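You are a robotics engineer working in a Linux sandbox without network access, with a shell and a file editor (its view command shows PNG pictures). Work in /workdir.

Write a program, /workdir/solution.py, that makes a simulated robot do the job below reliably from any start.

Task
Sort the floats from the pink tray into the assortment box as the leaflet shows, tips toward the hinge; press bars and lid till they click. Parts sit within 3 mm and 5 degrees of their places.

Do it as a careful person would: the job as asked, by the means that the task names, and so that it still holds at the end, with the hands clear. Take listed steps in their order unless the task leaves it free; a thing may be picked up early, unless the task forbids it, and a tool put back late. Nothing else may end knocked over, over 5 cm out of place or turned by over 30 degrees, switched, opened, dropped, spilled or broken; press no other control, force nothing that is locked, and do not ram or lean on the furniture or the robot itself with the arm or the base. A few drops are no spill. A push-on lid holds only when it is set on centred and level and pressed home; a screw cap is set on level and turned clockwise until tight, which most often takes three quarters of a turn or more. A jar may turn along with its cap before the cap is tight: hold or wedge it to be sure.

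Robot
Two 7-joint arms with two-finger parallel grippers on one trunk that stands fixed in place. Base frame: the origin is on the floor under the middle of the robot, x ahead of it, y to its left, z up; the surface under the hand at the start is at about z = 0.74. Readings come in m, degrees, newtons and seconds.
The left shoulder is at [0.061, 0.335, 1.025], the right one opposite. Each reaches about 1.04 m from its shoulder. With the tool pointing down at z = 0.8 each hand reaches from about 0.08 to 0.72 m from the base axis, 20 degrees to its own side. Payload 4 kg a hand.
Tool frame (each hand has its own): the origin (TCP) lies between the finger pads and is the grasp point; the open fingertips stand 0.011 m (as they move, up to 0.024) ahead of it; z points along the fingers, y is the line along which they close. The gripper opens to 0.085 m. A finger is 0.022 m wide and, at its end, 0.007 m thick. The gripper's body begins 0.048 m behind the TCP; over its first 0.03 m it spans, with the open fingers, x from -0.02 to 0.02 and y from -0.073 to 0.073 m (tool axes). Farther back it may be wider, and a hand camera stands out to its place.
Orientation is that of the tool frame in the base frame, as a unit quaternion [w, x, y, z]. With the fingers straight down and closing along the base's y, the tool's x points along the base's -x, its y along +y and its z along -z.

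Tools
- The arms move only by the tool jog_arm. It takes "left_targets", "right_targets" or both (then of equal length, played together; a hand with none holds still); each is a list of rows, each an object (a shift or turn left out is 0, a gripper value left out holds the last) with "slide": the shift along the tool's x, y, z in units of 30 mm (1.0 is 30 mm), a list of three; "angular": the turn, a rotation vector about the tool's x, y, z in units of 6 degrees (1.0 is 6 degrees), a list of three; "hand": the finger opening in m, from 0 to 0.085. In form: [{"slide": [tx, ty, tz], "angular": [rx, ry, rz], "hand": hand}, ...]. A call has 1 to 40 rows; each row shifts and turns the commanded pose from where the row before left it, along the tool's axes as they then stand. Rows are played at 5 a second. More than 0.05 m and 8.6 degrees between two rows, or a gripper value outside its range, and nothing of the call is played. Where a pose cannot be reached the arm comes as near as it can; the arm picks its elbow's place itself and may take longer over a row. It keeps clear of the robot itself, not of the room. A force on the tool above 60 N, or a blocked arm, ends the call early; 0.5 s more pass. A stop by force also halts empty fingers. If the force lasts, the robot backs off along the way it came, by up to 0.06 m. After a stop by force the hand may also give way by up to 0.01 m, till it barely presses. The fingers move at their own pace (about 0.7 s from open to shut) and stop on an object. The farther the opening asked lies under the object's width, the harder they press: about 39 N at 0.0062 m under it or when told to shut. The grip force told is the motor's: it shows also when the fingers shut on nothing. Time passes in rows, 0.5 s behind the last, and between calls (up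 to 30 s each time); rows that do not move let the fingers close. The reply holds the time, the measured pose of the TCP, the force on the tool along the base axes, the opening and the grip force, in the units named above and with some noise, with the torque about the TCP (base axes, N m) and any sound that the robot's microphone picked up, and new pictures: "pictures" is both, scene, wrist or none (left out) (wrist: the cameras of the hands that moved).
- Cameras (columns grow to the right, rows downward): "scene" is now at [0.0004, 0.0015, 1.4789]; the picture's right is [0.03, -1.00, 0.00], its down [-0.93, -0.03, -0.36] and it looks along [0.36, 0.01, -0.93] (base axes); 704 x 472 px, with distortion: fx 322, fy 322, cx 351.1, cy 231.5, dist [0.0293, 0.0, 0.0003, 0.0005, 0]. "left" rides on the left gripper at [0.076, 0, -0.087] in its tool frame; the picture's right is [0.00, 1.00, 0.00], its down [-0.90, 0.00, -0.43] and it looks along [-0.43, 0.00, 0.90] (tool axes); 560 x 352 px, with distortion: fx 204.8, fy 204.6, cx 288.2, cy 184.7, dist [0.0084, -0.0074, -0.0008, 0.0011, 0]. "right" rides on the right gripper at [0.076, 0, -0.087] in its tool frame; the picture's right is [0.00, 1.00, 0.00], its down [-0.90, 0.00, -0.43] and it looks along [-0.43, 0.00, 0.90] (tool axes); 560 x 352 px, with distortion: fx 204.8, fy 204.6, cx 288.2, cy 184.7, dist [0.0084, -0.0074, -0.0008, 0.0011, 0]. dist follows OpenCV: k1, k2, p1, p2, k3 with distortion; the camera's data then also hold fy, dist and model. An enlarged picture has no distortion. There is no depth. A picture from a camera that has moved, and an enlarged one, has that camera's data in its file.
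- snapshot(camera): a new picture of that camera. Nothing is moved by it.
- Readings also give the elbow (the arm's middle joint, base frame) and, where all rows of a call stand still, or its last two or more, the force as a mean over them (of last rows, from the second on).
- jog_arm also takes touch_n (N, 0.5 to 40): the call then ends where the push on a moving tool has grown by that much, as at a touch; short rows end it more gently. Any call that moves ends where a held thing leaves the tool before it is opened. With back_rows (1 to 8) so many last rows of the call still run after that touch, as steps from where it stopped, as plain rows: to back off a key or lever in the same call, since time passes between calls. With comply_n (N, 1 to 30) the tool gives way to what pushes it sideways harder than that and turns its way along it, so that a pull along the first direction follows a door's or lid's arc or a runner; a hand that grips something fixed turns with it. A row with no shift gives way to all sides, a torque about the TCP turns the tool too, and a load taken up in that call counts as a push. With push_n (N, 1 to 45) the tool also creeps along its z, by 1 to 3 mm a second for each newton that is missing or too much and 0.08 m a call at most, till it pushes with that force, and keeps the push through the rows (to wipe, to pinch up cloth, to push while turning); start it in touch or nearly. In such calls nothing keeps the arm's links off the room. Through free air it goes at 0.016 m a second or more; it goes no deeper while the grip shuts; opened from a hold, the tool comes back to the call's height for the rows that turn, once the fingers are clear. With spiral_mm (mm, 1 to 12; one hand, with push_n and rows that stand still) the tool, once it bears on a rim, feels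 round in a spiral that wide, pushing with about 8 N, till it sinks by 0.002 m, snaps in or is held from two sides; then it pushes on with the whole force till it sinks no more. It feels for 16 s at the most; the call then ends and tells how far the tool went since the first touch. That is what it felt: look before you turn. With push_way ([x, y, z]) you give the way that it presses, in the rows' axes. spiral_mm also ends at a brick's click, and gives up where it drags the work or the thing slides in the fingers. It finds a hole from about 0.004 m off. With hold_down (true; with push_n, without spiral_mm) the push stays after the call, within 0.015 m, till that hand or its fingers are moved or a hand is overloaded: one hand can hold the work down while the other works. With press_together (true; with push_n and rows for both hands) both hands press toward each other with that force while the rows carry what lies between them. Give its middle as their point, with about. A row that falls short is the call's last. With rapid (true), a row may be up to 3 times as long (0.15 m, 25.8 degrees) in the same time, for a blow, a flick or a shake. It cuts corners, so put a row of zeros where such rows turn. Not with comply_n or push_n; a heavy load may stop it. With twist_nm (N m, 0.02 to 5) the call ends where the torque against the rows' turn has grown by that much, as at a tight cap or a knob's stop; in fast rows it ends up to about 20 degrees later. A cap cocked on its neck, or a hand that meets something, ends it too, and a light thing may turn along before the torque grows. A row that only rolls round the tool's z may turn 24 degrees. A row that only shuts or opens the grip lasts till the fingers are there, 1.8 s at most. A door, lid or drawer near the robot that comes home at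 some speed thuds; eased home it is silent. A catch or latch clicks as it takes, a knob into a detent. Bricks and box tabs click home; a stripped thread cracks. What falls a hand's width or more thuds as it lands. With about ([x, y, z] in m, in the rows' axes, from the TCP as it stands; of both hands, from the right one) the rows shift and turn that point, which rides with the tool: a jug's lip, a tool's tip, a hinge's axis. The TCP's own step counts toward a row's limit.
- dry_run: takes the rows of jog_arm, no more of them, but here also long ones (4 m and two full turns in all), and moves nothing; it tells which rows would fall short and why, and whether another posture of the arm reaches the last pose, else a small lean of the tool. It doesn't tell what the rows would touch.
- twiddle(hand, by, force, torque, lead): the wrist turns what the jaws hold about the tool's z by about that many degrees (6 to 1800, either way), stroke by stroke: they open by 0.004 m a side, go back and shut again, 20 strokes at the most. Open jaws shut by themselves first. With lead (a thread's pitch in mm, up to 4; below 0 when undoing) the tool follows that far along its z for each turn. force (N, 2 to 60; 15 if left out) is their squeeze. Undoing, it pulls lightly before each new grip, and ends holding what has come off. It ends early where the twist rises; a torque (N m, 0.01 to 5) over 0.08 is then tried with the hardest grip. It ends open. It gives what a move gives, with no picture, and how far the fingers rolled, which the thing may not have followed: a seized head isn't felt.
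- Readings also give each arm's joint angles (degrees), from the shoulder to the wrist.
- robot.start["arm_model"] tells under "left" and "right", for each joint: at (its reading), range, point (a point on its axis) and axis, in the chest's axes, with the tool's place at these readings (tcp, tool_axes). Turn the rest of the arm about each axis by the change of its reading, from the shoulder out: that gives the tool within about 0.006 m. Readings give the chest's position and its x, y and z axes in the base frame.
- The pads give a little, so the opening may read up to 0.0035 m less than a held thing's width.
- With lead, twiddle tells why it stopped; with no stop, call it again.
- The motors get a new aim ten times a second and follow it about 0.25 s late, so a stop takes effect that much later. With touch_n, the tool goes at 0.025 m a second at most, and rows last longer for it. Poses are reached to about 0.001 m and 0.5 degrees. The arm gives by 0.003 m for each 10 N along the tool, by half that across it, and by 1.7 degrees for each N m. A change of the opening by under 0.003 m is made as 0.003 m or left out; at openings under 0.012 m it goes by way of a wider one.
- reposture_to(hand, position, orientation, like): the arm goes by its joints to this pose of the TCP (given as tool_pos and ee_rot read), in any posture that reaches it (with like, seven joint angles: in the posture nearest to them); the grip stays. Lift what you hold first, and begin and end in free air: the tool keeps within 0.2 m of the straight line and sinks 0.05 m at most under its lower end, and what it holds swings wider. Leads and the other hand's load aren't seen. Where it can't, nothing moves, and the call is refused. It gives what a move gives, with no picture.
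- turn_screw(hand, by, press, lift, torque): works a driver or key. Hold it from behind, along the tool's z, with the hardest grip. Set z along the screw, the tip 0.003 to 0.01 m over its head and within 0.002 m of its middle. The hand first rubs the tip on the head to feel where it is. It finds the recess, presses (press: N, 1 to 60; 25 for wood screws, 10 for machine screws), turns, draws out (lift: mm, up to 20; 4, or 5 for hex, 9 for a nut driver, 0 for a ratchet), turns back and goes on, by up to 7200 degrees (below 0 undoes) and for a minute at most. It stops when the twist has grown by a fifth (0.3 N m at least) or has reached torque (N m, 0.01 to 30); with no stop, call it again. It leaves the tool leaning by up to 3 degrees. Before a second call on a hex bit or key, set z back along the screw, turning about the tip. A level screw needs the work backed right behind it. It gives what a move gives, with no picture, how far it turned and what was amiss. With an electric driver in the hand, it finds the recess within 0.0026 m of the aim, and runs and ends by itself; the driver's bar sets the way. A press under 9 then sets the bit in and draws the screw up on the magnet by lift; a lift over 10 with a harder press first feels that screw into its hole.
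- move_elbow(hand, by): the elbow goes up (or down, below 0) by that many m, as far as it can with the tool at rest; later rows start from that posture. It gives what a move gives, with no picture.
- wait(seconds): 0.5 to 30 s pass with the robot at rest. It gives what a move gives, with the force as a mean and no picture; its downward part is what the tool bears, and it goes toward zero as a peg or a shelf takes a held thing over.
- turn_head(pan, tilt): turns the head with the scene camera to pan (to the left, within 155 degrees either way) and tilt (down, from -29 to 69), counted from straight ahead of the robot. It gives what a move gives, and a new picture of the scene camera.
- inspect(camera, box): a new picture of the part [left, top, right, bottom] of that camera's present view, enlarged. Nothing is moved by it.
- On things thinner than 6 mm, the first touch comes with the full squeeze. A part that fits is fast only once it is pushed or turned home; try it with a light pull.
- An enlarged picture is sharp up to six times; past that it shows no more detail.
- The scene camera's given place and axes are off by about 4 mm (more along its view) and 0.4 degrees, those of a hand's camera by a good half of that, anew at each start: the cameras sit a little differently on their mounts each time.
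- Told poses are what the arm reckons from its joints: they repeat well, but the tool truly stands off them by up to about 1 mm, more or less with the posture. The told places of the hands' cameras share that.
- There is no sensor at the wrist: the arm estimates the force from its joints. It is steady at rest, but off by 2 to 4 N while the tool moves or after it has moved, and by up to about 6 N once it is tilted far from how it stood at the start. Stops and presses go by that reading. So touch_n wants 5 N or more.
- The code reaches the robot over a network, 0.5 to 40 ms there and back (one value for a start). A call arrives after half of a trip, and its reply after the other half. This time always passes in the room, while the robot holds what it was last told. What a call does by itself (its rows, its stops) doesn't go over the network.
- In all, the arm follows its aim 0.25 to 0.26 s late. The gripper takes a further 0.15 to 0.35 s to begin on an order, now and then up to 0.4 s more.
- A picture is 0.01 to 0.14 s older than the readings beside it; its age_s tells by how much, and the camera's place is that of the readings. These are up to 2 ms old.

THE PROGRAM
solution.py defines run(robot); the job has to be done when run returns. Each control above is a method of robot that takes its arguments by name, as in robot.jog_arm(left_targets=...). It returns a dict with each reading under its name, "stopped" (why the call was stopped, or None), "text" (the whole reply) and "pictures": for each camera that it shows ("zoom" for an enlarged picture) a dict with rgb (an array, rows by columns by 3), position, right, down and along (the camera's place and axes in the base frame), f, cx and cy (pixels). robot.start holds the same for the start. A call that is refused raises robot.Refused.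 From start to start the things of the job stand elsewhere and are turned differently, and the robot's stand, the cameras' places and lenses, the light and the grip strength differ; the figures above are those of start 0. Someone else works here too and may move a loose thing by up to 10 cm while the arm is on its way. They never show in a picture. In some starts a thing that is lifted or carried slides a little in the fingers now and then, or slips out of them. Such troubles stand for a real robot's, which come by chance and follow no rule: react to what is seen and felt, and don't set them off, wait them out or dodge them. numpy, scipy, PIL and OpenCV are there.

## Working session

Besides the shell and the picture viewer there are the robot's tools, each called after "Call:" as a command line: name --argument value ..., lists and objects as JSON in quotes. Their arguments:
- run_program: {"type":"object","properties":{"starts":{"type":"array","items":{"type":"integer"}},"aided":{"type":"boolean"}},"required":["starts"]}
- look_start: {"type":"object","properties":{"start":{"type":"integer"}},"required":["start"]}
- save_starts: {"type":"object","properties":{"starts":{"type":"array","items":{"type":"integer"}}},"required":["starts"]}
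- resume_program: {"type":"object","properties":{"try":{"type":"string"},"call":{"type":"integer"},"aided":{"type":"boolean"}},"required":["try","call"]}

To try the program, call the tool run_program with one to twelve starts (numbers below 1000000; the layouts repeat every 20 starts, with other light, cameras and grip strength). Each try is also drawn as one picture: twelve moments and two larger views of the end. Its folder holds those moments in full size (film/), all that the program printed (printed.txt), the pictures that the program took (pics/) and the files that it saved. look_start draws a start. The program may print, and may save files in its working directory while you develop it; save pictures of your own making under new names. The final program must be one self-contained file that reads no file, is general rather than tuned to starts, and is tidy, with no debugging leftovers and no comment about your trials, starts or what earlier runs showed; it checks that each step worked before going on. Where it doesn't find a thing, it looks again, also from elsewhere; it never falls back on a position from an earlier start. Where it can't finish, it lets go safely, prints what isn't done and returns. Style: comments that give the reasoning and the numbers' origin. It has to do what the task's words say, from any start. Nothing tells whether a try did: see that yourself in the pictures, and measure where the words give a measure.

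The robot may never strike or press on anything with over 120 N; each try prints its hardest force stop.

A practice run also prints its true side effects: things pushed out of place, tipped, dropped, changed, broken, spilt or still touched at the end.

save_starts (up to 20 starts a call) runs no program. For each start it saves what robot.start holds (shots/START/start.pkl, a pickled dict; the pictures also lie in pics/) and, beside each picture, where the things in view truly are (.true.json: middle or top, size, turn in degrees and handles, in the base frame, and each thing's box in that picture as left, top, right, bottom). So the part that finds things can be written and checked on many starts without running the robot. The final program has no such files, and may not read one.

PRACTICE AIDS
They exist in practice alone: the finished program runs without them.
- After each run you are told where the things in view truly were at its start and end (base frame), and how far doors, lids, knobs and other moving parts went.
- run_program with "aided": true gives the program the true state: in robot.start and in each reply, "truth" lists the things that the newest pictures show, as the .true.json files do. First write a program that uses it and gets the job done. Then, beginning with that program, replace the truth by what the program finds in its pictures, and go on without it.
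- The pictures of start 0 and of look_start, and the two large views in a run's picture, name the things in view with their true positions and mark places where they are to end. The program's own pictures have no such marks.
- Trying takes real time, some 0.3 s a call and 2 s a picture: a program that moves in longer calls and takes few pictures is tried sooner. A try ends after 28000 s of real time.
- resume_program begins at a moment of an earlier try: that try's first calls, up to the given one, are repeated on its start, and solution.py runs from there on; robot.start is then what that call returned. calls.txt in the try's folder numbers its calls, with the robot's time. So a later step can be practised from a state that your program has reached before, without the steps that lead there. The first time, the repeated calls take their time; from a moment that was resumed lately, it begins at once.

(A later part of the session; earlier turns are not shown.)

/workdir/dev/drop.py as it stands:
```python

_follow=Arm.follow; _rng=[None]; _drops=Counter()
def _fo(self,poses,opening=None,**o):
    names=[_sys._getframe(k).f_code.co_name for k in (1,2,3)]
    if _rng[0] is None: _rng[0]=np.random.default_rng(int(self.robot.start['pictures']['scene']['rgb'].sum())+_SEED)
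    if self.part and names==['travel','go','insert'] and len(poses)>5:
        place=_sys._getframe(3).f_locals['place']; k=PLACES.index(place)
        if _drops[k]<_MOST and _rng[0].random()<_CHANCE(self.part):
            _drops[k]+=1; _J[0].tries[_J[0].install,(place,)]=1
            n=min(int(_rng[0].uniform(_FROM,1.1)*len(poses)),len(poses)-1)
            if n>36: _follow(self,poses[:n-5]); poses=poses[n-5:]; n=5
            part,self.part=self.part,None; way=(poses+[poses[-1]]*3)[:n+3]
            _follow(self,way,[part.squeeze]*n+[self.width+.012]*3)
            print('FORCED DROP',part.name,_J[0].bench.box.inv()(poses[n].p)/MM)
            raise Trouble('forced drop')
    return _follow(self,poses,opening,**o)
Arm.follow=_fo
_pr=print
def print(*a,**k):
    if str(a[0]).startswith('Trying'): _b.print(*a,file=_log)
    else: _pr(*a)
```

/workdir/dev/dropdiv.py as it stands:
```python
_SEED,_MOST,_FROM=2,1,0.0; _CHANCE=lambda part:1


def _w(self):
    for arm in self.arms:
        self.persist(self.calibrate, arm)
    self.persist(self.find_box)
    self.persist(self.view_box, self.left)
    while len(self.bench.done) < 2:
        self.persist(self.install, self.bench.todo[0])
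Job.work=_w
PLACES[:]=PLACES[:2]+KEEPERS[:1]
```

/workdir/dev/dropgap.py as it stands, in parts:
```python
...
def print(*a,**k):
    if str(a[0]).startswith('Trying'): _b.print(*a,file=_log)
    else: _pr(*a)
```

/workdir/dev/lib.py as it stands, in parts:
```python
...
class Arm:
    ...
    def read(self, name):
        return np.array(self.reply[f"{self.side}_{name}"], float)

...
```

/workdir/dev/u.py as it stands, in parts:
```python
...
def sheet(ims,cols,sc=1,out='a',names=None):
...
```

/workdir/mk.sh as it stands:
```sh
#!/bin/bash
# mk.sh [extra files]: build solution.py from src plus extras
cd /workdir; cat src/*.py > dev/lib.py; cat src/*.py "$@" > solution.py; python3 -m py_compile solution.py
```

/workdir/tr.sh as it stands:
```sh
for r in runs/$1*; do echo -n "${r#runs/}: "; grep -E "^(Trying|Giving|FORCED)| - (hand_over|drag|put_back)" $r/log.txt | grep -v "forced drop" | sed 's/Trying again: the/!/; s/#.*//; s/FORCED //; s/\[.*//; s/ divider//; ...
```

Call:
run_program --starts '[200,211,208,201,216,204]' --aided true

```text
start 200: the program ran to its end; ended at 526 s after 282 calls; force stops 0; side effects: none; picture: runs/041_start200/film.png
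truly, at the start (base frame, m): assortment box middle [0.377, 0.094, 0.757], turned -88.0 degrees; big wooden float middle [0.523, 0.283, 0.751], turned -7.0 degrees; big wooden float middle [0.523, 0.393, 0.751], turned 13.0 degrees; big wooden float middle [0.35, 0.283, 0.751], turned -169.0 degrees; big pink float middle [0.523, 0.338, 0.75], turned 170.0 degrees; big pink float middle [0.523, 0.448, 0.75], turned -7.0 degrees; big pink float middle [0.351, 0.338, 0.75], turned 7.0 degrees; big lime float middle [0.437, 0.448, 0.751], turned 177.0 degrees; big lime float middle [0.352, 0.393, 0.751], turned 178.0 degrees; big lime float middle [0.35, 0.448, 0.751], turned -16.0 degrees; big orange float middle [0.435, 0.393, 0.753], turned -3.0 degrees; big orange float middle [0.435, 0.283, 0.753], turned -13.0 degrees; big orange float middle [0.435, 0.337, 0.753], turned 14.0 degrees; long divider middle [0.422, -0.095, 0.761], turned 0.0 degrees; short divider middle [0.422, -0.135, 0.761], turned 0.0 degrees; keeper bar middle [0.4, -0.334, 0.746], turned -176.0 degrees
truly, at the end (base frame, m): assortment box middle [0.377, 0.097, 0.757], turned -88.0 degrees; big wooden float middle [0.523, 0.283, 0.751], turned -7.0 degrees; big wooden float middle [0.523, 0.393, 0.751], turned 13.0 degrees; big wooden float middle [0.35, 0.283, 0.751], turned -169.0 degrees; big pink float middle [0.523, 0.338, 0.75], turned 170.0 degrees; big pink float middle [0.523, 0.448, 0.75], turned -7.0 degrees; big pink float middle [0.351, 0.338, 0.75], turned 7.0 degrees; big lime float middle [0.437, 0.448, 0.751], turned 177.0 degrees; big lime float middle [0.352, 0.393, 0.751], turned 178.0 degrees; big lime float middle [0.35, 0.448, 0.751], turned -16.0 degrees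; big orange float middle [0.435, 0.393, 0.753], turned -3.0 degrees; big orange float middle [0.435, 0.283, 0.753], turned -13.0 degrees; big orange float middle [0.435, 0.337, 0.753], turned 14.0 degrees; long divider middle [0.378, 0.097, 0.756], turned -88.0 degrees; short divider middle [0.378, 0.097, 0.756], turned 2.0 degrees; keeper bar middle [0.4, -0.334, 0.746], turned -176.0 degrees
Not done: keeper bar, lid

start 211: the program ran to its end; ended at 417 s after 221 calls; force stops 0; side effects: none; picture: runs/041_start211/film.png
truly, at the start (base frame, m): assortment box middle [0.326, 0.073, 0.757], turned -84.0 degrees; big wooden float middle [0.475, 0.281, 0.751], turned -8.0 degrees; big wooden float middle [0.477, 0.391, 0.751], turned 12.0 degrees; big wooden float middle [0.302, 0.284, 0.751], turned -170.0 degrees; big pink float middle [0.475, 0.336, 0.75], turned 169.0 degrees; big pink float middle [0.478, 0.446, 0.75], turned -8.0 degrees; big pink float middle [0.304, 0.339, 0.75], turned 6.0 degrees; big lime float middle [0.392, 0.447, 0.751], turned 176.0 degrees; big lime float middle [0.305, 0.394, 0.751], turned 177.0 degrees; big lime float middle [0.305, 0.449, 0.751], turned -17.0 degrees; big orange float middle [0.389, 0.392, 0.753], turned -4.0 degrees; big orange float middle [0.387, 0.283, 0.753], turned -14.0 degrees; big orange float middle [0.404, 0.336, 0.753], turned 40.0 degrees; long divider middle [0.372, -0.095, 0.761], turned 0.0 degrees; short divider middle [0.372, -0.135, 0.761], turned 0.0 degrees; keeper bar middle [0.309, -0.323, 0.746], turned 158.0 degrees
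truly, at the end (base frame, m): assortment box middle [0.327, 0.077, 0.757], turned -86.0 degrees; big wooden float middle [0.475, 0.281, 0.751], turned -8.0 degrees; big wooden float middle [0.477, 0.391, 0.751], turned 12.0 degrees; big wooden float middle [0.302, 0.284, 0.751], turned -170.0 degrees; big pink float middle [0.475, 0.336, 0.75], turned 169.0 degrees; big pink float middle [0.478, 0.446, 0.75], turned -8.0 degrees; big pink float middle [0.304, 0.339, 0.75], turned 6.0 degrees; big lime float middle [0.392, 0.447, 0.751], turned 176.0 degrees; big lime float middle [0.305, 0.394, 0.751], turned 177.0 degrees; big lime float middle [0.305, 0.449, 0.751], turned -17.0 degrees; big orange float middle [0.389, 0.392, 0.753], turned -4.0 degrees; big orange float middle [0.387, 0.283, 0.753], turned -14.0 degrees; big orange float middle [0.404, 0.336, 0.753], turned 40.0 degrees; long divider middle [0.328, 0.077, 0.756], turned 94.0 degrees; short divider middle [0.328, 0.078, 0.756], turned 4.0 degrees; keeper bar middle [0.31, -0.332, 0.746], turned 167.0 degrees
Not done: keeper bar, lid

start 208: the program ran to its end; ended at 399 s after 229 calls; force stops 0; side effects: none; picture: runs/041_start208/film.png
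truly, at the start (base frame, m): assortment box middle [0.419, -0.03, 0.757], turned -91.0 degrees; big wooden float middle [0.563, 0.177, 0.751], turned -10.0 degrees; big wooden float middle [0.569, 0.287, 0.751], turned 9.0 degrees; big wooden float middle [0.39, 0.187, 0.751], turned -173.0 degrees; big pink float middle [0.565, 0.232, 0.75], turned 167.0 degrees; big pink float middle [0.572, 0.342, 0.75], turned -10.0 degrees; big pink float middle [0.394, 0.242, 0.75], turned 4.0 degrees; big lime float middle [0.487, 0.347, 0.751], turned 174.0 degrees; big lime float middle [0.398, 0.297, 0.751], turned 174.0 degrees; big lime float middle [0.4, 0.352, 0.751], turned -19.0 degrees; big orange float middle [0.481, 0.292, 0.753], turned -6.0 degrees; big orange float middle [0.475, 0.182, 0.753], turned -16.0 degrees; big orange float middle [0.481, 0.246, 0.753], turned -136.0 degrees; long divider middle [0.472, -0.195, 0.761], turned 0.0 degrees; short divider middle [0.472, -0.235, 0.761], turned 0.0 degrees; keeper bar middle [0.348, -0.262, 0.754], turned -84.0 degrees
truly, at the end (base frame, m): assortment box middle [0.419, -0.027, 0.757], turned -92.0 degrees; big wooden float middle [0.563, 0.177, 0.751], turned -10.0 degrees; big wooden float middle [0.569, 0.287, 0.751], turned 9.0 degrees; big wooden float middle [0.39, 0.187, 0.751], turned -173.0 degrees; big pink float middle [0.565, 0.232, 0.75], turned 167.0 degrees; big pink float middle [0.572, 0.342, 0.75], turned -10.0 degrees; big pink float middle [0.394, 0.242, 0.75], turned 4.0 degrees; big lime float middle [0.487, 0.347, 0.751], turned 174.0 degrees; big lime float middle [0.398, 0.297, 0.751], turned 174.0 degrees; big lime float middle [0.4, 0.352, 0.751], turned -19.0 degrees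; big orange float middle [0.481, 0.292, 0.753], turned -6.0 degrees; big orange float middle [0.475, 0.182, 0.753], turned -16.0 degrees; big orange float middle [0.481, 0.246, 0.753], turned -136.0 degrees; long divider middle [0.419, -0.027, 0.756], turned -92.0 degrees; short divider middle [0.419, -0.027, 0.756], turned -2.0 degrees; keeper bar middle [0.349, -0.296, 0.754], turned -84.0 degrees
Not done: keeper bar, lid

start 201: the program ran to its end; ended at 366 s after 192 calls; force stops 0; side effects: none; picture: runs/041_start201/film.png
truly, at the start (base frame, m): assortment box middle [0.488, 0.04, 0.757], turned -82.0 degrees; big wooden float middle [0.623, 0.232, 0.751], turned -7.0 degrees; big wooden float middle [0.623, 0.343, 0.751], turned 13.0 degrees; big wooden float middle [0.451, 0.232, 0.751], turned -169.0 degrees; big pink float middle [0.623, 0.288, 0.75], turned 170.0 degrees; big pink float middle [0.623, 0.397, 0.75], turned -7.0 degrees; big pink float middle [0.451, 0.288, 0.75], turned 7.0 degrees; big lime float middle [0.538, 0.397, 0.751], turned 177.0 degrees; big lime float middle [0.452, 0.342, 0.751], turned 178.0 degrees; big lime float middle [0.45, 0.398, 0.751], turned -16.0 degrees; big orange float middle [0.535, 0.343, 0.753], turned -3.0 degrees; big orange float middle [0.535, 0.233, 0.753], turned -13.0 degrees; big orange float middle [0.535, 0.287, 0.753], turned 14.0 degrees; long divider middle [0.518, -0.147, 0.761], turned 1.0 degrees; short divider middle [0.519, -0.187, 0.761], turned 1.0 degrees; keeper bar middle [0.454, -0.248, 0.754], turned 1.0 degrees
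truly, at the end (base frame, m): assortment box middle [0.488, 0.04, 0.757], turned -83.0 degrees; big wooden float middle [0.623, 0.232, 0.751], turned -7.0 degrees; big wooden float middle [0.623, 0.343, 0.751], turned 13.0 degrees; big wooden float middle [0.451, 0.232, 0.751], turned -169.0 degrees; big pink float middle [0.623, 0.288, 0.75], turned 170.0 degrees; big pink float middle [0.623, 0.397, 0.75], turned -7.0 degrees; big pink float middle [0.451, 0.288, 0.75], turned 7.0 degrees; big lime float middle [0.538, 0.397, 0.751], turned 177.0 degrees; big lime float middle [0.452, 0.342, 0.751], turned 178.0 degrees; big lime float middle [0.45, 0.398, 0.751], turned -16.0 degrees; big orange float middle [0.535, 0.343, 0.753], turned -3.0 degrees; big orange float middle [0.535, 0.233, 0.753], turned -13.0 degrees; big orange float middle [0.535, 0.287, 0.753], turned 14.0 degrees; long divider middle [0.488, 0.04, 0.756], turned 97.0 degrees; short divider middle [0.489, 0.04, 0.756], turned 7.0 degrees; keeper bar middle [0.458, -0.282, 0.754], turned 0.0 degrees
Not done: keeper bar, lid

start 216: the program ran to its end; ended at 394 s after 211 calls; force stops 0; side effects: none; picture: runs/041_start216/film.png
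truly, at the start (base frame, m): assortment box middle [0.43, 0.029, 0.757], turned -83.0 degrees; big wooden float middle [0.573, 0.233, 0.751], turned -7.0 degrees; big wooden float middle [0.573, 0.343, 0.751], turned 13.0 degrees; big wooden float middle [0.4, 0.233, 0.751], turned -169.0 degrees; big pink float middle [0.573, 0.288, 0.75], turned 170.0 degrees; big pink float middle [0.573, 0.398, 0.75], turned -7.0 degrees; big pink float middle [0.401, 0.288, 0.75], turned 7.0 degrees; big lime float middle [0.488, 0.398, 0.751], turned 177.0 degrees; big lime float middle [0.402, 0.343, 0.751], turned 178.0 degrees; big lime float middle [0.4, 0.398, 0.751], turned -16.0 degrees; big orange float middle [0.501, 0.339, 0.753], turned -106.0 degrees; big orange float middle [0.485, 0.233, 0.753], turned -13.0 degrees; big orange float middle [0.485, 0.287, 0.753], turned 14.0 degrees; long divider middle [0.472, -0.145, 0.761], turned 0.0 degrees; short divider middle [0.472, -0.185, 0.761], turned 0.0 degrees; keeper bar middle [0.449, -0.35, 0.746], turned -169.0 degrees
truly, at the end (base frame, m): assortment box middle [0.428, 0.03, 0.757], turned -84.0 degrees; big wooden float middle [0.573, 0.233, 0.751], turned -7.0 degrees; big wooden float middle [0.573, 0.343, 0.751], turned 13.0 degrees; big wooden float middle [0.4, 0.233, 0.751], turned -169.0 degrees; big pink float middle [0.573, 0.288, 0.75], turned 170.0 degrees; big pink float middle [0.573, 0.398, 0.75], turned -7.0 degrees; big pink float middle [0.401, 0.288, 0.75], turned 7.0 degrees; big lime float middle [0.488, 0.398, 0.751], turned 177.0 degrees; big lime float middle [0.402, 0.343, 0.751], turned 178.0 degrees; big lime float middle [0.4, 0.398, 0.751], turned -16.0 degrees; big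 orange float middle [0.501, 0.339, 0.753], turned -106.0 degrees; big orange float middle [0.485, 0.233, 0.753], turned -13.0 degrees; big orange float middle [0.485, 0.287, 0.753], turned 14.0 degrees; long divider middle [0.429, 0.03, 0.756], turned 96.0 degrees; short divider middle [0.429, 0.03, 0.756], turned 6.0 degrees; keeper bar middle [0.45, -0.365, 0.746], turned -179.0 degrees
Not done: keeper bar, lid

start 204: the program ran to its end; ended at 429 s after 229 calls; force stops 0; side effects: none; picture: runs/041_start204/film.png
truly, at the start (base frame, m): assortment box middle [0.483, 0.02, 0.757], turned -94.0 degrees; big wooden float middle [0.623, 0.233, 0.751], turned -7.0 degrees; big wooden float middle [0.623, 0.343, 0.751], turned 13.0 degrees; big wooden float middle [0.45, 0.233, 0.751], turned -169.0 degrees; big pink float middle [0.623, 0.288, 0.75], turned 170.0 degrees; big pink float middle [0.623, 0.398, 0.75], turned -7.0 degrees; big pink float middle [0.451, 0.288, 0.75], turned 7.0 degrees; big lime float middle [0.538, 0.398, 0.751], turned 177.0 degrees; big lime float middle [0.452, 0.343, 0.751], turned 178.0 degrees; big lime float middle [0.45, 0.398, 0.751], turned -16.0 degrees; big orange float middle [0.545, 0.341, 0.753], turned -26.0 degrees; big orange float middle [0.535, 0.233, 0.753], turned -13.0 degrees; big orange float middle [0.535, 0.287, 0.753], turned 14.0 degrees; long divider middle [0.522, -0.145, 0.761], turned 0.0 degrees; short divider middle [0.522, -0.185, 0.761], turned 0.0 degrees; keeper bar middle [0.424, -0.3, 0.754], turned -94.0 degrees
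truly, at the end (base frame, m): assortment box middle [0.483, 0.023, 0.757], turned -94.0 degrees; big wooden float middle [0.623, 0.233, 0.751], turned -7.0 degrees; big wooden float middle [0.623, 0.343, 0.751], turned 13.0 degrees; big wooden float middle [0.45, 0.233, 0.751], turned -169.0 degrees; big pink float middle [0.623, 0.288, 0.75], turned 170.0 degrees; big pink float middle [0.623, 0.398, 0.75], turned -7.0 degrees; big pink float middle [0.451, 0.288, 0.75], turned 7.0 degrees; big lime float middle [0.538, 0.398, 0.751], turned 177.0 degrees; big lime float middle [0.452, 0.343, 0.751], turned 178.0 degrees; big lime float middle [0.45, 0.398, 0.751], turned -16.0 degrees; big orange float middle [0.545, 0.341, 0.753], turned -26.0 degrees; big orange float middle [0.535, 0.233, 0.753], turned -13.0 degrees; big orange float middle [0.535, 0.287, 0.753], turned 14.0 degrees; long divider middle [0.483, 0.023, 0.756], turned 86.0 degrees; short divider middle [0.484, 0.023, 0.756], turned -4.0 degrees; keeper bar middle [0.432, -0.338, 0.754], turned -89.0 degrees
Not done: keeper bar, lid
```

```bash
cd /workdir && bash tr.sh 041; for s in 200 211; do echo "#### $s"; awk '/FORCED/{f=1} f' runs/041_start$s/log.txt | grep -E "FORCED|grasp|dragplan|push_n': (6|10)|Trying|fit pick.*d \(-?0.0 |hand_over" | sed -E 's/ j \[.*//' | cut -c1-140 | head -24; done
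```

```text
041_start200: ! long has slipped.;! long has slipped.; - hand_over ;DROP short ;! fingers have not caught the short.;! fingers have not caught the short.; - drag ;!re was no room to take the short.; - hand_over ;
041_start201: DROP long ; - drag ;!re was no room to take the long.; - drag ;!re was no room to take the long.; - drag ;!re was no room to take the long.; - hand_over ;
041_start204: DROP short ;! fingers have not caught the short.; - drag ;!re was no room to take the short.; - drag ;!re was no room to take the short.; - hand_over ;
041_start208: DROP long ;! long is no longer where it was.; - drag ;!re was no room to take the long.; - drag ;!re was no room to take the long.; - hand_over ;
041_start211: DROP long ; - drag ;!re was no room to take the long.; - drag ;!re was no room to take the long.; - drag ;!re was no room to take the long.; - hand_over ;
041_start216: DROP long ; - drag ;!re was no room to take the long.; - drag ;!re was no room to take the long.;! long has slipped.; - hand_over ;
#### 200
FORCED DROP short divider [143.9  18.5  42.2] gap 52.59827395436432
Trying again: forced drop.
  grasp ('(-38.0 -0.0 22.8|0.0 180.0 0.0)', 30, True, np.float64(5.0))
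  fit pick short divider* (401.0 -53.8 741.0|-0.5 -0.8 -177.2) 1.00 d (-0.0 0.0 0.0|-0.0 0.0 0.0) err [0.  0.2 0. ] -0
Trying again: the fingers have not caught the short divider.
  grasp ('(-38.0 -0.0 22.8|0.0 180.0 0.0)', 33, True, np.float64(26.1))
  fit pick short divider* (400.5 -53.0 741.3|-0.5 1.3 -177.2) 1.00 d (0.0 -0.1 -0.0|0.0 -0.0 -0.0) err [-0.5  0.   0.3] -0
Trying again: the fingers have not caught the short divider.
  grasp ('(38.0 0.0 22.8|180.0 0.0 0.0)', 30, True, np.float64(7.8))
   jog#204 r 9 {'push_n': 10} t385 [ 406.8 -208.1  771.5] y180 w0.0 g24 F [-1.   3.2  8. ]
Trying again: there was no room to take the short divider.
  grasp ('(38.0 0.0 22.8|180.0 0.0 0.0)', 33, True, np.float64(1.8))
  fit pick short divider* (399.8 -51.8 741.0|0.4 1.0 -176.9) 1.00 d (0.0 -0.0 0.0|-0.0 0.0 0.0) err [-1.2 -0.8 -0. ] 0
 - hand_over  #243 real 483
#### 211
FORCED DROP long divider [129.5  -5.6  42.2] gap 29.956809280342
Trying again: forced drop.
  grasp None
   jog#55 r 9 {'push_n': 10} t118 [ 356.4 -206.   771.7] y-180 w0.0 g26 F [ 1.4  5.1 11.2]
Trying again: there was no room to take the long divider.
  grasp None
  dragplan ('(333.0 -60.6 767.9|127.7 -126.8 -0.0)', array([  0.1, -12. ,   0. ]))
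Trying again: there was no room to take the long divider.
  grasp None
  dragplan ('(333.6 -61.0 767.3|127.6 -127.0 -0.0)', array([  0.1, -12. ,   0. ]))
   jog#100 r 4 {'push_n': 6, 'comply_n': 15} t211 [335.4 -69.9 766.5] y-89 w0.0 g26 F [0.  2.2 5.6]
Trying again: there was no room to take the long divider.
  grasp ('(-38.0 -0.0 22.8|0.0 180.0 0.0)', 33, True, 2.8)
  fit pick long divider* (334.8 -70.0 742.1|-0.1 2.6 -179.6) 0.98 d (0.0 0.0 0.0|0.0 0.0 -0.0) err [-0.2  0.   1.1] -1
 - hand_over  #141 real 288
  grasp ('(-16.0 0.0 25.5|180.0 0.0 0.0)', 15, True, 0.0)
  fit pick short divider (371.1 -165.9 762.3|-1.0 -0.0 -175.9) 0.98 d (0.0 -0.1 0.0|-0.0 0.0 0.1) err [0.1 0.1 1.3] 0
```

```bash
cd /workdir && cp -r src old/src_2200 && ./mk.sh dev/hook.py dev/drop.py dev/dropdiv.py
```

```text
(no output)
```

Call:
run_program --starts '[201,203,204,213,205,207,212,217]' --aided true

```text
start 201: the program ran to its end; ended at 419 s after 229 calls; force stops 0; side effects: none; picture: runs/042_start201/film.png
truly, at the start (base frame, m): assortment box middle [0.488, 0.04, 0.757], turned -82.0 degrees; big wooden float middle [0.623, 0.232, 0.751], turned -7.0 degrees; big wooden float middle [0.623, 0.343, 0.751], turned 13.0 degrees; big wooden float middle [0.451, 0.232, 0.751], turned -169.0 degrees; big pink float middle [0.623, 0.288, 0.75], turned 170.0 degrees; big pink float middle [0.623, 0.397, 0.75], turned -7.0 degrees; big pink float middle [0.451, 0.288, 0.75], turned 7.0 degrees; big lime float middle [0.538, 0.397, 0.751], turned 177.0 degrees; big lime float middle [0.452, 0.342, 0.751], turned 178.0 degrees; big lime float middle [0.45, 0.398, 0.751], turned -16.0 degrees; big orange float middle [0.535, 0.343, 0.753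], turned -3.0 degrees; big orange float middle [0.535, 0.233, 0.753], turned -13.0 degrees; big orange float middle [0.535, 0.287, 0.753], turned 14.0 degrees; long divider middle [0.518, -0.147, 0.761], turned 1.0 degrees; short divider middle [0.519, -0.187, 0.761], turned 1.0 degrees; keeper bar middle [0.454, -0.248, 0.754], turned 1.0 degrees
truly, at the end (base frame, m): assortment box middle [0.487, 0.048, 0.757], turned -82.0 degrees; big wooden float middle [0.623, 0.232, 0.751], turned -7.0 degrees; big wooden float middle [0.623, 0.343, 0.751], turned 13.0 degrees; big wooden float middle [0.451, 0.232, 0.751], turned -169.0 degrees; big pink float middle [0.623, 0.288, 0.75], turned 170.0 degrees; big pink float middle [0.623, 0.397, 0.75], turned -7.0 degrees; big pink float middle [0.451, 0.288, 0.75], turned 7.0 degrees; big lime float middle [0.538, 0.397, 0.751], turned 177.0 degrees; big lime float middle [0.452, 0.342, 0.751], turned 178.0 degrees; big lime float middle [0.45, 0.398, 0.751], turned -16.0 degrees; big orange float middle [0.535, 0.343, 0.753], turned -3.0 degrees; big orange float middle [0.535, 0.233, 0.753], turned -13.0 degrees; big orange float middle [0.535, 0.287, 0.753], turned 14.0 degrees; long divider middle [0.488, 0.047, 0.756], turned -82.0 degrees; short divider middle [0.488, 0.048, 0.756], turned 7.0 degrees; keeper bar middle [0.454, -0.248, 0.754], turned 1.0 degrees
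Not done: keeper bar, lid

start 203: the program ran to its end; ended at 290 s after 160 calls; force stops 0; side effects: none; picture: runs/042_start203/film.png
truly, at the start (base frame, m): assortment box middle [0.392, 0.093, 0.757], turned -86.0 degrees; big wooden float middle [0.523, 0.282, 0.751], turned -7.0 degrees; big wooden float middle [0.523, 0.393, 0.751], turned 13.0 degrees; big wooden float middle [0.351, 0.282, 0.751], turned -169.0 degrees; big pink float middle [0.523, 0.338, 0.75], turned 170.0 degrees; big pink float middle [0.523, 0.447, 0.75], turned -7.0 degrees; big pink float middle [0.351, 0.338, 0.75], turned 7.0 degrees; big lime float middle [0.438, 0.447, 0.751], turned 177.0 degrees; big lime float middle [0.352, 0.392, 0.751], turned 178.0 degrees; big lime float middle [0.35, 0.448, 0.751], turned -16.0 degrees; big orange float middle [0.435, 0.393, 0.753], turned -3.0 degrees; big orange float middle [0.435, 0.283, 0.753], turned -13.0 degrees; big orange float middle [0.435, 0.337, 0.753], turned 14.0 degrees; long divider middle [0.422, -0.095, 0.761], turned 0.0 degrees; short divider middle [0.422, -0.135, 0.761], turned 0.0 degrees; keeper bar middle [0.357, -0.195, 0.754], turned 0.0 degrees
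truly, at the end (base frame, m): assortment box middle [0.39, 0.094, 0.757], turned -87.0 degrees; big wooden float middle [0.523, 0.282, 0.751], turned -7.0 degrees; big wooden float middle [0.523, 0.393, 0.751], turned 13.0 degrees; big wooden float middle [0.351, 0.282, 0.751], turned -169.0 degrees; big pink float middle [0.523, 0.338, 0.75], turned 170.0 degrees; big pink float middle [0.523, 0.447, 0.75], turned -7.0 degrees; big pink float middle [0.351, 0.338, 0.75], turned 7.0 degrees; big lime float middle [0.438, 0.447, 0.751], turned 177.0 degrees; big lime float middle [0.352, 0.392, 0.751], turned 178.0 degrees; big lime float middle [0.35, 0.448, 0.751], turned -16.0 degrees; big orange float middle [0.435, 0.393, 0.753], turned -3.0 degrees; big orange float middle [0.435, 0.283, 0.753], turned -13.0 degrees; big orange float middle [0.435, 0.337, 0.753], turned 14.0 degrees; long divider middle [0.391, 0.094, 0.756], turned 93.0 degrees; short divider middle [0.39, 0.094, 0.756], turned 3.0 degrees; keeper bar middle [0.357, -0.195, 0.754], turned 0.0 degrees
Not done: keeper bar, lid

start 204: the program ran to its end; ended at 327 s after 169 calls; force stops 0; side effects: none; picture: runs/042_start204/film.png
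truly, at the start (base frame, m): assortment box middle [0.483, 0.02, 0.757], turned -94.0 degrees; big wooden float middle [0.623, 0.233, 0.751], turned -7.0 degrees; big wooden float middle [0.623, 0.343, 0.751], turned 13.0 degrees; big wooden float middle [0.45, 0.233, 0.751], turned -169.0 degrees; big pink float middle [0.623, 0.288, 0.75], turned 170.0 degrees; big pink float middle [0.623, 0.398, 0.75], turned -7.0 degrees; big pink float middle [0.451, 0.288, 0.75], turned 7.0 degrees; big lime float middle [0.538, 0.398, 0.751], turned 177.0 degrees; big lime float middle [0.452, 0.343, 0.751], turned 178.0 degrees; big lime float middle [0.45, 0.398, 0.751], turned -16.0 degrees; big orange float middle [0.545, 0.341, 0.753], turned -26.0 degrees; big orange float middle [0.535, 0.233, 0.753], turned -13.0 degrees; big orange float middle [0.535, 0.287, 0.753], turned 14.0 degrees; long divider middle [0.522, -0.145, 0.761], turned 0.0 degrees; short divider middle [0.522, -0.185, 0.761], turned 0.0 degrees; keeper bar middle [0.424, -0.3, 0.754], turned -94.0 degrees
truly, at the end (base frame, m): assortment box middle [0.482, 0.019, 0.757], turned -94.0 degrees; big wooden float middle [0.623, 0.233, 0.751], turned -7.0 degrees; big wooden float middle [0.623, 0.343, 0.751], turned 13.0 degrees; big wooden float middle [0.45, 0.233, 0.751], turned -169.0 degrees; big pink float middle [0.623, 0.288, 0.75], turned 170.0 degrees; big pink float middle [0.623, 0.398, 0.75], turned -7.0 degrees; big pink float middle [0.451, 0.288, 0.75], turned 7.0 degrees; big lime float middle [0.538, 0.398, 0.751], turned 177.0 degrees; big lime float middle [0.452, 0.343, 0.751], turned 178.0 degrees; big lime float middle [0.45, 0.398, 0.751], turned -16.0 degrees;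 big orange float middle [0.545, 0.341, 0.753], turned -26.0 degrees; big orange float middle [0.535, 0.233, 0.753], turned -13.0 degrees; big orange float middle [0.535, 0.287, 0.753], turned 14.0 degrees; long divider middle [0.483, 0.019, 0.756], turned 86.0 degrees; short divider middle [0.483, 0.019, 0.756], turned -4.0 degrees; keeper bar middle [0.424, -0.299, 0.754], turned -94.0 degrees
Not done: keeper bar, lid

start 213: the program ran to its end; ended at 262 s after 146 calls; force stops 0; side effects: none; picture: runs/042_start213/film.png
truly, at the start (base frame, m): assortment box middle [0.485, 0.049, 0.757], turned -2.0 degrees; big wooden float middle [0.623, 0.233, 0.751], turned -7.0 degrees; big wooden float middle [0.623, 0.343, 0.751], turned 13.0 degrees; big wooden float middle [0.45, 0.233, 0.751], turned -169.0 degrees; big pink float middle [0.623, 0.288, 0.75], turned 170.0 degrees; big pink float middle [0.623, 0.398, 0.75], turned -7.0 degrees; big pink float middle [0.451, 0.288, 0.75], turned 7.0 degrees; big lime float middle [0.538, 0.398, 0.751], turned 177.0 degrees; big lime float middle [0.452, 0.343, 0.751], turned 178.0 degrees; big lime float middle [0.45, 0.398, 0.751], turned -16.0 degrees; big orange float middle [0.535, 0.343, 0.753], turned -3.0 degrees; big orange float middle [0.535, 0.233, 0.753], turned -13.0 degrees; big orange float middle [0.507, 0.297, 0.753], turned -82.0 degrees; long divider middle [0.522, -0.145, 0.761], turned 0.0 degrees; short divider middle [0.522, -0.185, 0.761], turned 0.0 degrees; keeper bar middle [0.4, -0.322, 0.754], turned 87.0 degrees
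truly, at the end (base frame, m): assortment box middle [0.485, 0.049, 0.757], turned -3.0 degrees; big wooden float middle [0.623, 0.233, 0.751], turned -7.0 degrees; big wooden float middle [0.623, 0.343, 0.751], turned 13.0 degrees; big wooden float middle [0.45, 0.233, 0.751], turned -169.0 degrees; big pink float middle [0.623, 0.288, 0.75], turned 170.0 degrees; big pink float middle [0.623, 0.398, 0.75], turned -7.0 degrees; big pink float middle [0.451, 0.288, 0.75], turned 7.0 degrees; big lime float middle [0.538, 0.398, 0.751], turned 177.0 degrees; big lime float middle [0.452, 0.343, 0.751], turned 178.0 degrees; big lime float middle [0.45, 0.398, 0.751], turned -16.0 degrees; big orange float middle [0.535, 0.343, 0.753], turned -3.0 degrees; big orange float middle [0.535, 0.233, 0.753], turned -13.0 degrees; big orange float middle [0.507, 0.297, 0.753], turned -82.0 degrees; long divider middle [0.485, 0.049, 0.756], turned -3.0 degrees; short divider middle [0.485, 0.049, 0.756], turned 87.0 degrees; keeper bar middle [0.4, -0.322, 0.754], turned 86.0 degrees
Not done: keeper bar, lid

start 205: the program ran to its end; ended at 334 s after 174 calls; force stops 0; side effects: none; picture: runs/042_start205/film.png
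truly, at the start (base frame, m): assortment box middle [0.433, 0.043, 0.757], turned -91.0 degrees; big wooden float middle [0.572, 0.233, 0.751], turned -5.0 degrees; big wooden float middle [0.569, 0.343, 0.751], turned 14.0 degrees; big wooden float middle [0.399, 0.228, 0.751], turned -168.0 degrees; big pink float middle [0.57, 0.288, 0.75], turned 172.0 degrees; big pink float middle [0.568, 0.398, 0.75], turned -5.0 degrees; big pink float middle [0.399, 0.284, 0.75], turned 8.0 degrees; big lime float middle [0.482, 0.396, 0.751], turned 179.0 degrees; big lime float middle [0.398, 0.339, 0.751], turned 179.0 degrees; big lime float middle [0.395, 0.394, 0.751], turned -14.0 degrees; big orange float middle [0.481, 0.341, 0.753], turned -2.0 degrees; big orange float middle [0.484, 0.231, 0.753], turned -11.0 degrees; big orange float middle [0.483, 0.285, 0.753], turned 16.0 degrees; long divider middle [0.472, -0.145, 0.761], turned 0.0 degrees; short divider middle [0.472, -0.185, 0.761], turned 0.0 degrees; keeper bar middle [0.528, -0.423, 0.746], turned -1.0 degrees
truly, at the end (base frame, m): assortment box middle [0.44, 0.045, 0.757], turned -91.0 degrees; big wooden float middle [0.572, 0.233, 0.751], turned -5.0 degrees; big wooden float middle [0.569, 0.343, 0.751], turned 14.0 degrees; big wooden float middle [0.399, 0.228, 0.751], turned -168.0 degrees; big pink float middle [0.57, 0.288, 0.75], turned 172.0 degrees; big pink float middle [0.568, 0.398, 0.75], turned -5.0 degrees; big pink float middle [0.399, 0.284, 0.75], turned 8.0 degrees; big lime float middle [0.482, 0.396, 0.751], turned 179.0 degrees; big lime float middle [0.398, 0.339, 0.751], turned 179.0 degrees; big lime float middle [0.395, 0.394, 0.751], turned -14.0 degrees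; big orange float middle [0.481, 0.341, 0.753], turned -2.0 degrees; big orange float middle [0.484, 0.231, 0.753], turned -11.0 degrees; big orange float middle [0.483, 0.285, 0.753], turned 16.0 degrees; long divider middle [0.44, 0.045, 0.756], turned 89.0 degrees; short divider middle [0.44, 0.045, 0.756], turned 179.0 degrees; keeper bar middle [0.528, -0.423, 0.746], turned -1.0 degrees
Not done: keeper bar, lid

start 207: the program ran to its end; ended at 762 s after 396 calls; force stops 0; side effects: none; picture: runs/042_start207/film.png
truly, at the start (base frame, m): assortment box middle [0.502, 0.029, 0.757], turned -84.0 degrees; big wooden float middle [0.623, 0.232, 0.751], turned -7.0 degrees; big wooden float middle [0.623, 0.343, 0.751], turned 13.0 degrees; big wooden float middle [0.451, 0.232, 0.751], turned -169.0 degrees; big pink float middle [0.623, 0.288, 0.75], turned 170.0 degrees; big pink float middle [0.623, 0.397, 0.75], turned -7.0 degrees; big pink float middle [0.451, 0.288, 0.75], turned 7.0 degrees; big lime float middle [0.538, 0.397, 0.751], turned 177.0 degrees; big lime float middle [0.452, 0.342, 0.751], turned 178.0 degrees; big lime float middle [0.45, 0.398, 0.751], turned -16.0 degrees; big orange float middle [0.535, 0.343, 0.753], turned -3.0 degrees; big orange float middle [0.535, 0.233, 0.753], turned -13.0 degrees; big orange float middle [0.535, 0.287, 0.753], turned 14.0 degrees; long divider middle [0.522, -0.145, 0.761], turned 0.0 degrees; short divider middle [0.522, -0.185, 0.761], turned 0.0 degrees; keeper bar middle [0.671, -0.33, 0.746], turned 94.0 degrees
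truly, at the end (base frame, m): assortment box middle [0.466, -0.457, 0.764], turned 119.0 degrees; big wooden float middle [0.623, 0.232, 0.751], turned -7.0 degrees; big wooden float middle [0.623, 0.343, 0.751], turned 13.0 degrees; big wooden float middle [0.451, 0.232, 0.751], turned -169.0 degrees; big pink float middle [0.623, 0.288, 0.75], turned 170.0 degrees; big pink float middle [0.623, 0.397, 0.75], turned -7.0 degrees; big pink float middle [0.451, 0.288, 0.75], turned 7.0 degrees; big lime float middle [0.538, 0.397, 0.751], turned 177.0 degrees; big lime float middle [0.452, 0.342, 0.751], turned 178.0 degrees; big lime float middle [0.45, 0.398, 0.751], turned -16.0 degrees; big orange float middle [0.535, 0.343, 0.753], turned -3.0 degrees; big orange float middle [0.535, 0.233, 0.753], turned -13.0 degrees; big orange float middle [0.535, 0.287, 0.753], turned 14.0 degrees; long divider middle [0.466, -0.458, 0.763], turned 119.0 degrees; short divider middle [0.524, -0.138, 0.753], turned 28.0 degrees; keeper bar middle [0.671, -0.33, 0.746], turned 94.0 degrees
Giving up: a step keeps failing.
Not done: short divider, keeper bar, lid

start 212: the program ran to its end; ended at 262 s after 142 calls; force stops 0; side effects: none; picture: runs/042_start212/film.png
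truly, at the start (base frame, m): assortment box middle [0.453, -0.001, 0.757], turned -88.0 degrees; big wooden float middle [0.573, 0.183, 0.751], turned -7.0 degrees; big wooden float middle [0.573, 0.293, 0.751], turned 13.0 degrees; big wooden float middle [0.4, 0.183, 0.751], turned -169.0 degrees; big pink float middle [0.573, 0.238, 0.75], turned 170.0 degrees; big pink float middle [0.573, 0.348, 0.75], turned -7.0 degrees; big pink float middle [0.401, 0.238, 0.75], turned 7.0 degrees; big lime float middle [0.488, 0.348, 0.751], turned 177.0 degrees; big lime float middle [0.402, 0.293, 0.751], turned 178.0 degrees; big lime float middle [0.4, 0.348, 0.751], turned -16.0 degrees; big orange float middle [0.485, 0.293, 0.753], turned -3.0 degrees; big orange float middle [0.485, 0.183, 0.753], turned -13.0 degrees; big orange float middle [0.485, 0.237, 0.753], turned 14.0 degrees; long divider middle [0.472, -0.195, 0.761], turned 0.0 degrees; short divider middle [0.472, -0.235, 0.761], turned 0.0 degrees; keeper bar middle [0.459, -0.415, 0.746], turned -163.0 degrees
truly, at the end (base frame, m): assortment box middle [0.453, -0.001, 0.757], turned -89.0 degrees; big wooden float middle [0.573, 0.183, 0.751], turned -7.0 degrees; big wooden float middle [0.573, 0.293, 0.751], turned 13.0 degrees; big wooden float middle [0.4, 0.183, 0.751], turned -169.0 degrees; big pink float middle [0.573, 0.238, 0.75], turned 170.0 degrees; big pink float middle [0.573, 0.348, 0.75], turned -7.0 degrees; big pink float middle [0.401, 0.238, 0.75], turned 7.0 degrees; big lime float middle [0.488, 0.348, 0.751], turned 177.0 degrees; big lime float middle [0.402, 0.293, 0.751], turned 178.0 degrees; big lime float middle [0.4, 0.348, 0.751], turned -16.0 degrees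; big orange float middle [0.485, 0.293, 0.753], turned -3.0 degrees; big orange float middle [0.485, 0.183, 0.753], turned -13.0 degrees; big orange float middle [0.485, 0.237, 0.753], turned 14.0 degrees; long divider middle [0.454, -0.001, 0.756], turned 91.0 degrees; short divider middle [0.454, -0.001, 0.756], turned 1.0 degrees; keeper bar middle [0.459, -0.415, 0.746], turned -163.0 degrees
Not done: keeper bar, lid

start 217: the program ran to its end; ended at 232 s after 122 calls; force stops 0; side effects: none; picture: runs/042_start217/film.png
truly, at the start (base frame, m): assortment box middle [0.451, 0.044, 0.757], turned -87.0 degrees; big wooden float middle [0.573, 0.233, 0.751], turned -7.0 degrees; big wooden float middle [0.573, 0.343, 0.751], turned 13.0 degrees; big wooden float middle [0.4, 0.233, 0.751], turned -169.0 degrees; big pink float middle [0.573, 0.288, 0.75], turned 170.0 degrees; big pink float middle [0.573, 0.398, 0.75], turned -7.0 degrees; big pink float middle [0.401, 0.288, 0.75], turned 7.0 degrees; big lime float middle [0.488, 0.398, 0.751], turned 177.0 degrees; big lime float middle [0.402, 0.343, 0.751], turned 178.0 degrees; big lime float middle [0.4, 0.398, 0.751], turned -16.0 degrees; big orange float middle [0.485, 0.343, 0.753], turned -3.0 degrees; big orange float middle [0.485, 0.233, 0.753], turned -13.0 degrees; big orange float middle [0.485, 0.287, 0.753], turned 14.0 degrees; long divider middle [0.472, -0.145, 0.761], turned 0.0 degrees; short divider middle [0.472, -0.185, 0.761], turned 0.0 degrees; keeper bar middle [0.377, -0.424, 0.746], turned 83.0 degrees
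truly, at the end (base frame, m): assortment box middle [0.451, 0.046, 0.757], turned -87.0 degrees; big wooden float middle [0.573, 0.233, 0.751], turned -7.0 degrees; big wooden float middle [0.573, 0.343, 0.751], turned 13.0 degrees; big wooden float middle [0.4, 0.233, 0.751], turned -169.0 degrees; big pink float middle [0.573, 0.288, 0.75], turned 170.0 degrees; big pink float middle [0.573, 0.398, 0.75], turned -7.0 degrees; big pink float middle [0.401, 0.288, 0.75], turned 7.0 degrees; big lime float middle [0.488, 0.398, 0.751], turned 177.0 degrees; big lime float middle [0.402, 0.343, 0.751], turned 178.0 degrees; big lime float middle [0.4, 0.398, 0.751], turned -16.0 degrees; big orange float middle [0.485, 0.343, 0.753], turned -3.0 degrees; big orange float middle [0.485, 0.233, 0.753], turned -13.0 degrees; big orange float middle [0.485, 0.287, 0.753], turned 14.0 degrees; long divider middle [0.451, 0.047, 0.756], turned 93.0 degrees; short divider middle [0.452, 0.047, 0.756], turned 3.0 degrees; keeper bar middle [0.377, -0.424, 0.746], turned 83.0 degrees
Not done: keeper bar, lid
```

```bash
cd /workdir && bash tr.sh 042 | cut -c1-330; python3 - <<E
import re
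log=open('runs/042_start207/log.txt').read(); log=log[log.rfind('FORCED'):]
L=[re.sub(r' j \[.*\]','',l)[:150] for l in log.split('\n') if re.search(r'grasp|dragplan|jog|Trying|_peer|_pick| - ',l) and 'seen -' not in l or re.search(r'fit pick',l) or ('seen +' in l and 'divider' in l)]
k=[i for i,l in enumerate(L) if 'put_back' in l or 'hand_over' in l][0]
print('\n'.join(L[max(0,k-22):k+8]))
E
```

```text
042_start201: DROP long ;DROP short ;! short is no longer where it was.;! short is no longer where it was.;! short is no longer where it was.;! short is no longer where it was.;! fingers have not caught the short.; - drag ;!re was no room to take the short.; - hand_over ;
042_start203: DROP long ; - hand_over ;DROP short ;
042_start204: DROP long ; - hand_over ;DROP short ; - hand_over ;
042_start205: DROP long ;! fingers have not caught the long.; - put_back ;DROP short ; - hand_over ;
042_start207: DROP long ; - hand_over ;DROP short ;! box is nowhere to be seen.; - put_back ;! short does not go down.;! left arm does not reach ;! left arm does not reach ;! left arm does not reach ;! left arm does not reach ;! left arm does not reach ;! left arm does not reach ;! left arm does not reach ;! left arm does not re
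042_start212: DROP long ;DROP short ;! short is no longer where it was.; - hand_over ;
042_start213: DROP long ;DROP short ; - hand_over ;
042_start217: DROP long ; - hand_over ;DROP short ;
   jog#228 r 2  t353 [ 437.5 -467.9  832.3] y28 w2.7 g28 F [-0.4 -0.6  0. ]  
   jog#229 r 2  t354 [ 436.3 -468.9  832.4] y28 w2.7 g28 F [-0.9  0.3 -0.6]  
   jog#230 r 34 {'touch_n': 6} t355 [ 437.  -469.1  830.3] y28 w2.7 g28 F [ 0.  -0.4  1.3] stopped in row 4 (right hand): touch 
   jog#231 r 3  t356 [ 438.3 -467.4  832.3] y28 w2.7 g28 F [0.4 0.6 1. ]  
   jog#232 r 2  t357 [ 438.3 -467.4  832.4] y28 w2.7 g28 F [0.4 0.7 1. ]  
   jog#233 r 2  t358 [ 438.3 -467.4  832.4] y28 w2.7 g28 F [0.4 0.6 1. ]  
   jog#234 r 34 {'touch_n': 6} t360 [ 438.9 -467.8  830.1] y28 w2.7 g28 F [0.6 0.6 2.8] stopped in row 6 (right hand): touch 
   jog#235 r 3  t361 [ 438.1 -466.6  832.8] y28 w2.7 g28 F [ 1.1  0.2 -0.7]  
   jog#236 r 2  t362 [ 438.1 -466.6  832.7] y28 w2.7 g28 F [ 1.1  0.2 -0.5]  
   jog#237 r 2  t363 [ 439.  -466.6  832.7] y28 w2.7 g28 F [ 0.6 -0.3 -0.3]  
   jog#238 r 34 {'touch_n': 6} t364 [ 439.1 -467.4  830.3] y28 w2.7 g28 F [ 0.6 -0.1  1.6] stopped in row 5 (right hand): touch 
   jog#239 r 3  t365 [ 436.4 -466.   832.7] y28 w2.7 g28 F [ 0.6 -0.2 -0.3]  
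   jog#240 r 2  t366 [ 436.5 -466.   832.6] y28 w2.7 g28 F [ 0.8 -0.3 -0.1]  
   jog#241 r 2  t367 [ 436.5 -466.   832.6] y28 w2.7 g28 F [ 0.7 -0.4 -0.2]  
   jog#242 r 34 {'touch_n': 6} t369 [ 437.6 -466.2  830.1] y28 w2.7 g28 F [0.4 0.8 2.3] stopped in row 5 (right hand): touch 
   jog#243 r 3  t370 [ 435.9 -468.2  831.8] y28 w2.7 g28 F [ 0.9  0.1 -0.6]  
   jog#244 r 34 {'touch_n': 6} t371 [ 435.9 -468.4  830. ] y28 w2.7 g28 F [0.1 0.2 2.7] stopped in row 5 (right hand): touch 
   jog#245 r 3  t372 [ 437.6 -468.5  832.2] y28 w2.7 g28 F [-0.1 -0.5 -0.3]  
   jog#246 r 2  t373 [ 437.7 -468.5  832.3] y28 w2.7 g28 F [-0.1 -0.5 -0.5]  
   jog#247 r 2  t374 [ 438.7 -468.5  832.7] y28 w2.7 g28 F [ 0.8 -0.4  0.3]  
   jog#248 r 34 {'touch_n': 6} t376 [ 438.9 -468.7  830.1] y28 w2.7 g28 F [ 0.4 -0.7  2.3] stopped in row 5 (right hand): touch 
   jog#249 r 3  t377 [ 439.  -468.   849.5] y28 w2.7 g28 F [ 1.  -0.5 -0.2]  
 - put_back  #249 real 540
   jog#250 r 11  t380 [ 504.6 -144.8  820.7] y-0 w2.7 g28 F [ 0.  -0.3  1. ]  
   jog#251 r 2  t381 [ 504.7 -145.   821. ] y-0 w2.7 g28 F [-0.1 -0.3  1.1]  
   jog#252 r 2  t382 [ 505.9 -145.1  823.2] y-0 w2.7 g28 F [ 0.7  0.  -0.2]  
   jog#253 r 24 {'touch_n': 6} t387 [ 506.4 -144.7  788.9] y0 w2.7 g28 F [1.  0.2 2.7]  
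   jog#254 r 1  t388 [ 505.1 -145.4  787.3] y0 w6.1 g0 F [0.2 0.6 0. ]  
   jog#255 r 5  t390 [ 506.  -145.4  822.5] y0 w6.1 g0 F [0.5 0.3 0. ]  
   jog#256 r 2  t391 [ 506.  -145.3  822.1] y0 w6.1 g0 F [0.4 0.3 0.1]  
```

```bash
cd /workdir && python3 - <<E
import re
log=open('runs/042_start207/log.txt').read(); log=log[log.rfind('FORCED'):]
L=[re.sub(r' j \[.*\]','',l)[:150] for l in log.split('\n') if re.search(r'FORCED|grasp|dragplan|jog|Trying|view|^ - |fit_box',l) and 'seen -' not in l or re.search(r'fit pick',l) or ('seen +' in l and 'divider' in l)]
print('\n'.join(L[:42]))
E
cd dev; cat > t1.py <<'E'
from u import *
ims=[];names=[]
run=sys.argv[1]
log=open(f'/workdir/runs/{run}/log.txt').read(); k=log.rfind('FORCED DROP')
for n,nm in re.findall(r'view v(\d+)_(\w+)',log[k:])[:6]:
    v=L(run,int(n)); im=v.rgb; sc=min(520/im.shape[1],340/im.shape[0])
    ims.append(cv2.resize(im,None,fx=sc,fy=sc,interpolation=cv2.INTER_AREA)); names.append(f'{n} {nm}')
sheet(ims,3,names=names)
E
python3 t1.py 042_start207
```

```text
FORCED DROP short divider [ 0.  15.7 84.6]
Trying again: forced drop.
 - check_box 1 short divider #82 real 175
   jog#83 r 5  t170 [547.1  92.9 873.3] y-174 w15.0 g0 F [ 0.1 -0.2  0.2]  
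  view v020_view_box
  fit_box box (503.1 28.9 742.8|0.0 0.0 -84.5) 4.00 err [  0.1  -0.1 -14.2] 0
   seen + short divider (501.4 27.5 753.9|-0.4 -0.1 -174.5) 0.80 err [-2.6 -1.5 -2.1] -1
   jog#85 r 5  t174 [558.4 -24.3 873.3] y-174 w15.0 g0 F [ 0.  -0.7 -0.5]  
  view v021_view_box
  fit_box box (503.2 28.3 742.8|0.0 0.0 -84.5) 4.00 err [  0.2  -0.7 -14.2] 0
   seen + short divider (502.3 30.1 753.2|-0.2 0.1 -174.4) 0.89 err [-1.7  1.1 -2.8] -0
   jog#87 r 14  t180 [502.7  29.9 884.1] y96 w15.0 g0 F [-0.2  0.3 -0.4]  
  view v022_peer
   seen + short divider (503.6 33.4 757.8|-1.6 30.6 -171.9) 0.80 err [-0.4  4.4  1.8] -0
  grasp ('(-16.0 0.0 25.5|180.0 0.0 0.0)', 15, True, 0.0)
   jog#89 r 17  t184 [522.   14.5 815.1] y-175 w15.0 g0 F [-0.4 -0.1 -0.8]  
  view v023_pick
  fit pick short divider (503.3 33.1 757.3|-1.2 30.5 -171.8) 0.86 d (0.4 0.4 -0.4|0.0 0.2 0.2) err [-0.7  4.1  1.3] -0
  fit pick short divider (503.1 33.1 757.3|-1.2 30.5 -171.8) 1.00 d (0.1 0.0 0.0|-0.0 0.0 -0.0) err [-0.9  4.1  1.3] -0
   jog#91 r 12 {'touch_n': 6} t187 [520.2  26.9 782.5] y-175 w15.0 g0 F [-0.7  0.2 -0.2]  
   jog#92 r 1  t188 [520.2  26.8 782.5] y-175 w5.4 g31 F [-0.5 -0.3 -0.9]  
   jog#93 r 1  t189 [520.2  26.8 782.5] y-175 w5.4 g30 F [-0.5 -0.4 -0.9]  
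   jog#94 r 5  t191 [519.6  26.4 818.3] y-175 w3.1 g28 F [-0.3  1.5 -0.9]  
 - insert  1 short divider #94 real 202
   jog#96 r 1  t193 [520.   21.2 830.4] y-175 w2.7 g28 F [-0.4  0.6 -2.7]  
   jog#97 r 5  t195 [519.5  30.1 829.6] y-175 w2.7 g28 F [-0.5 -0.6 -1.6]  
  view v024_insert
  fit_box box (507.2 28.8 742.8|0.0 0.0 -83.7) 0.00 err [  5.2  -0.2 -53.2] 1
   jog#99 r 6  t196 [552.1  32.9 974.2] y-175 w2.7 g28 F [ 0.4 -0.9 -1.4]  
   jog#100 r 2  t197 [552.2  32.8 973.8] y-175 w2.7 g28 F [ 0.2 -1.  -1.5]  
  view v025_view_box
  fit_box box (503.2 28.3 742.8|0.0 0.0 -84.5) 0.00 err [ -31.8   -2.7 -197.2] 0
   jog#102 r 6  t199 [ 552.4   32.2 1093.1] y-175 w2.7 g28 F [ 0.4 -0.5 -2.5]  
  view v026_view_box
  fit_box box (505.5 29.2 742.8|0.0 0.0 -84.6) 0.00 err [ -29.5   -1.8 -316.2] 0
 - find_box #103 real 222
   jog#104 r 18  t204 [ 396.8 -550.2 1057.9] y120 w2.7 g28 F [-0.2 -0.7 -1.8]  
   jog#105 r 2  t204 [ 396.9 -550.  1057.9] y120 w2.7 g28 F [-0.3 -0.6 -1.8]  
   jog#106 r 2  t205 [ 400.2 -550.2 1059.4] y120 w2.7 g28 F [ 0.1 -0.8 -2.6]  
  view v027_scene
  view v028_scene
  view v029_scene
```

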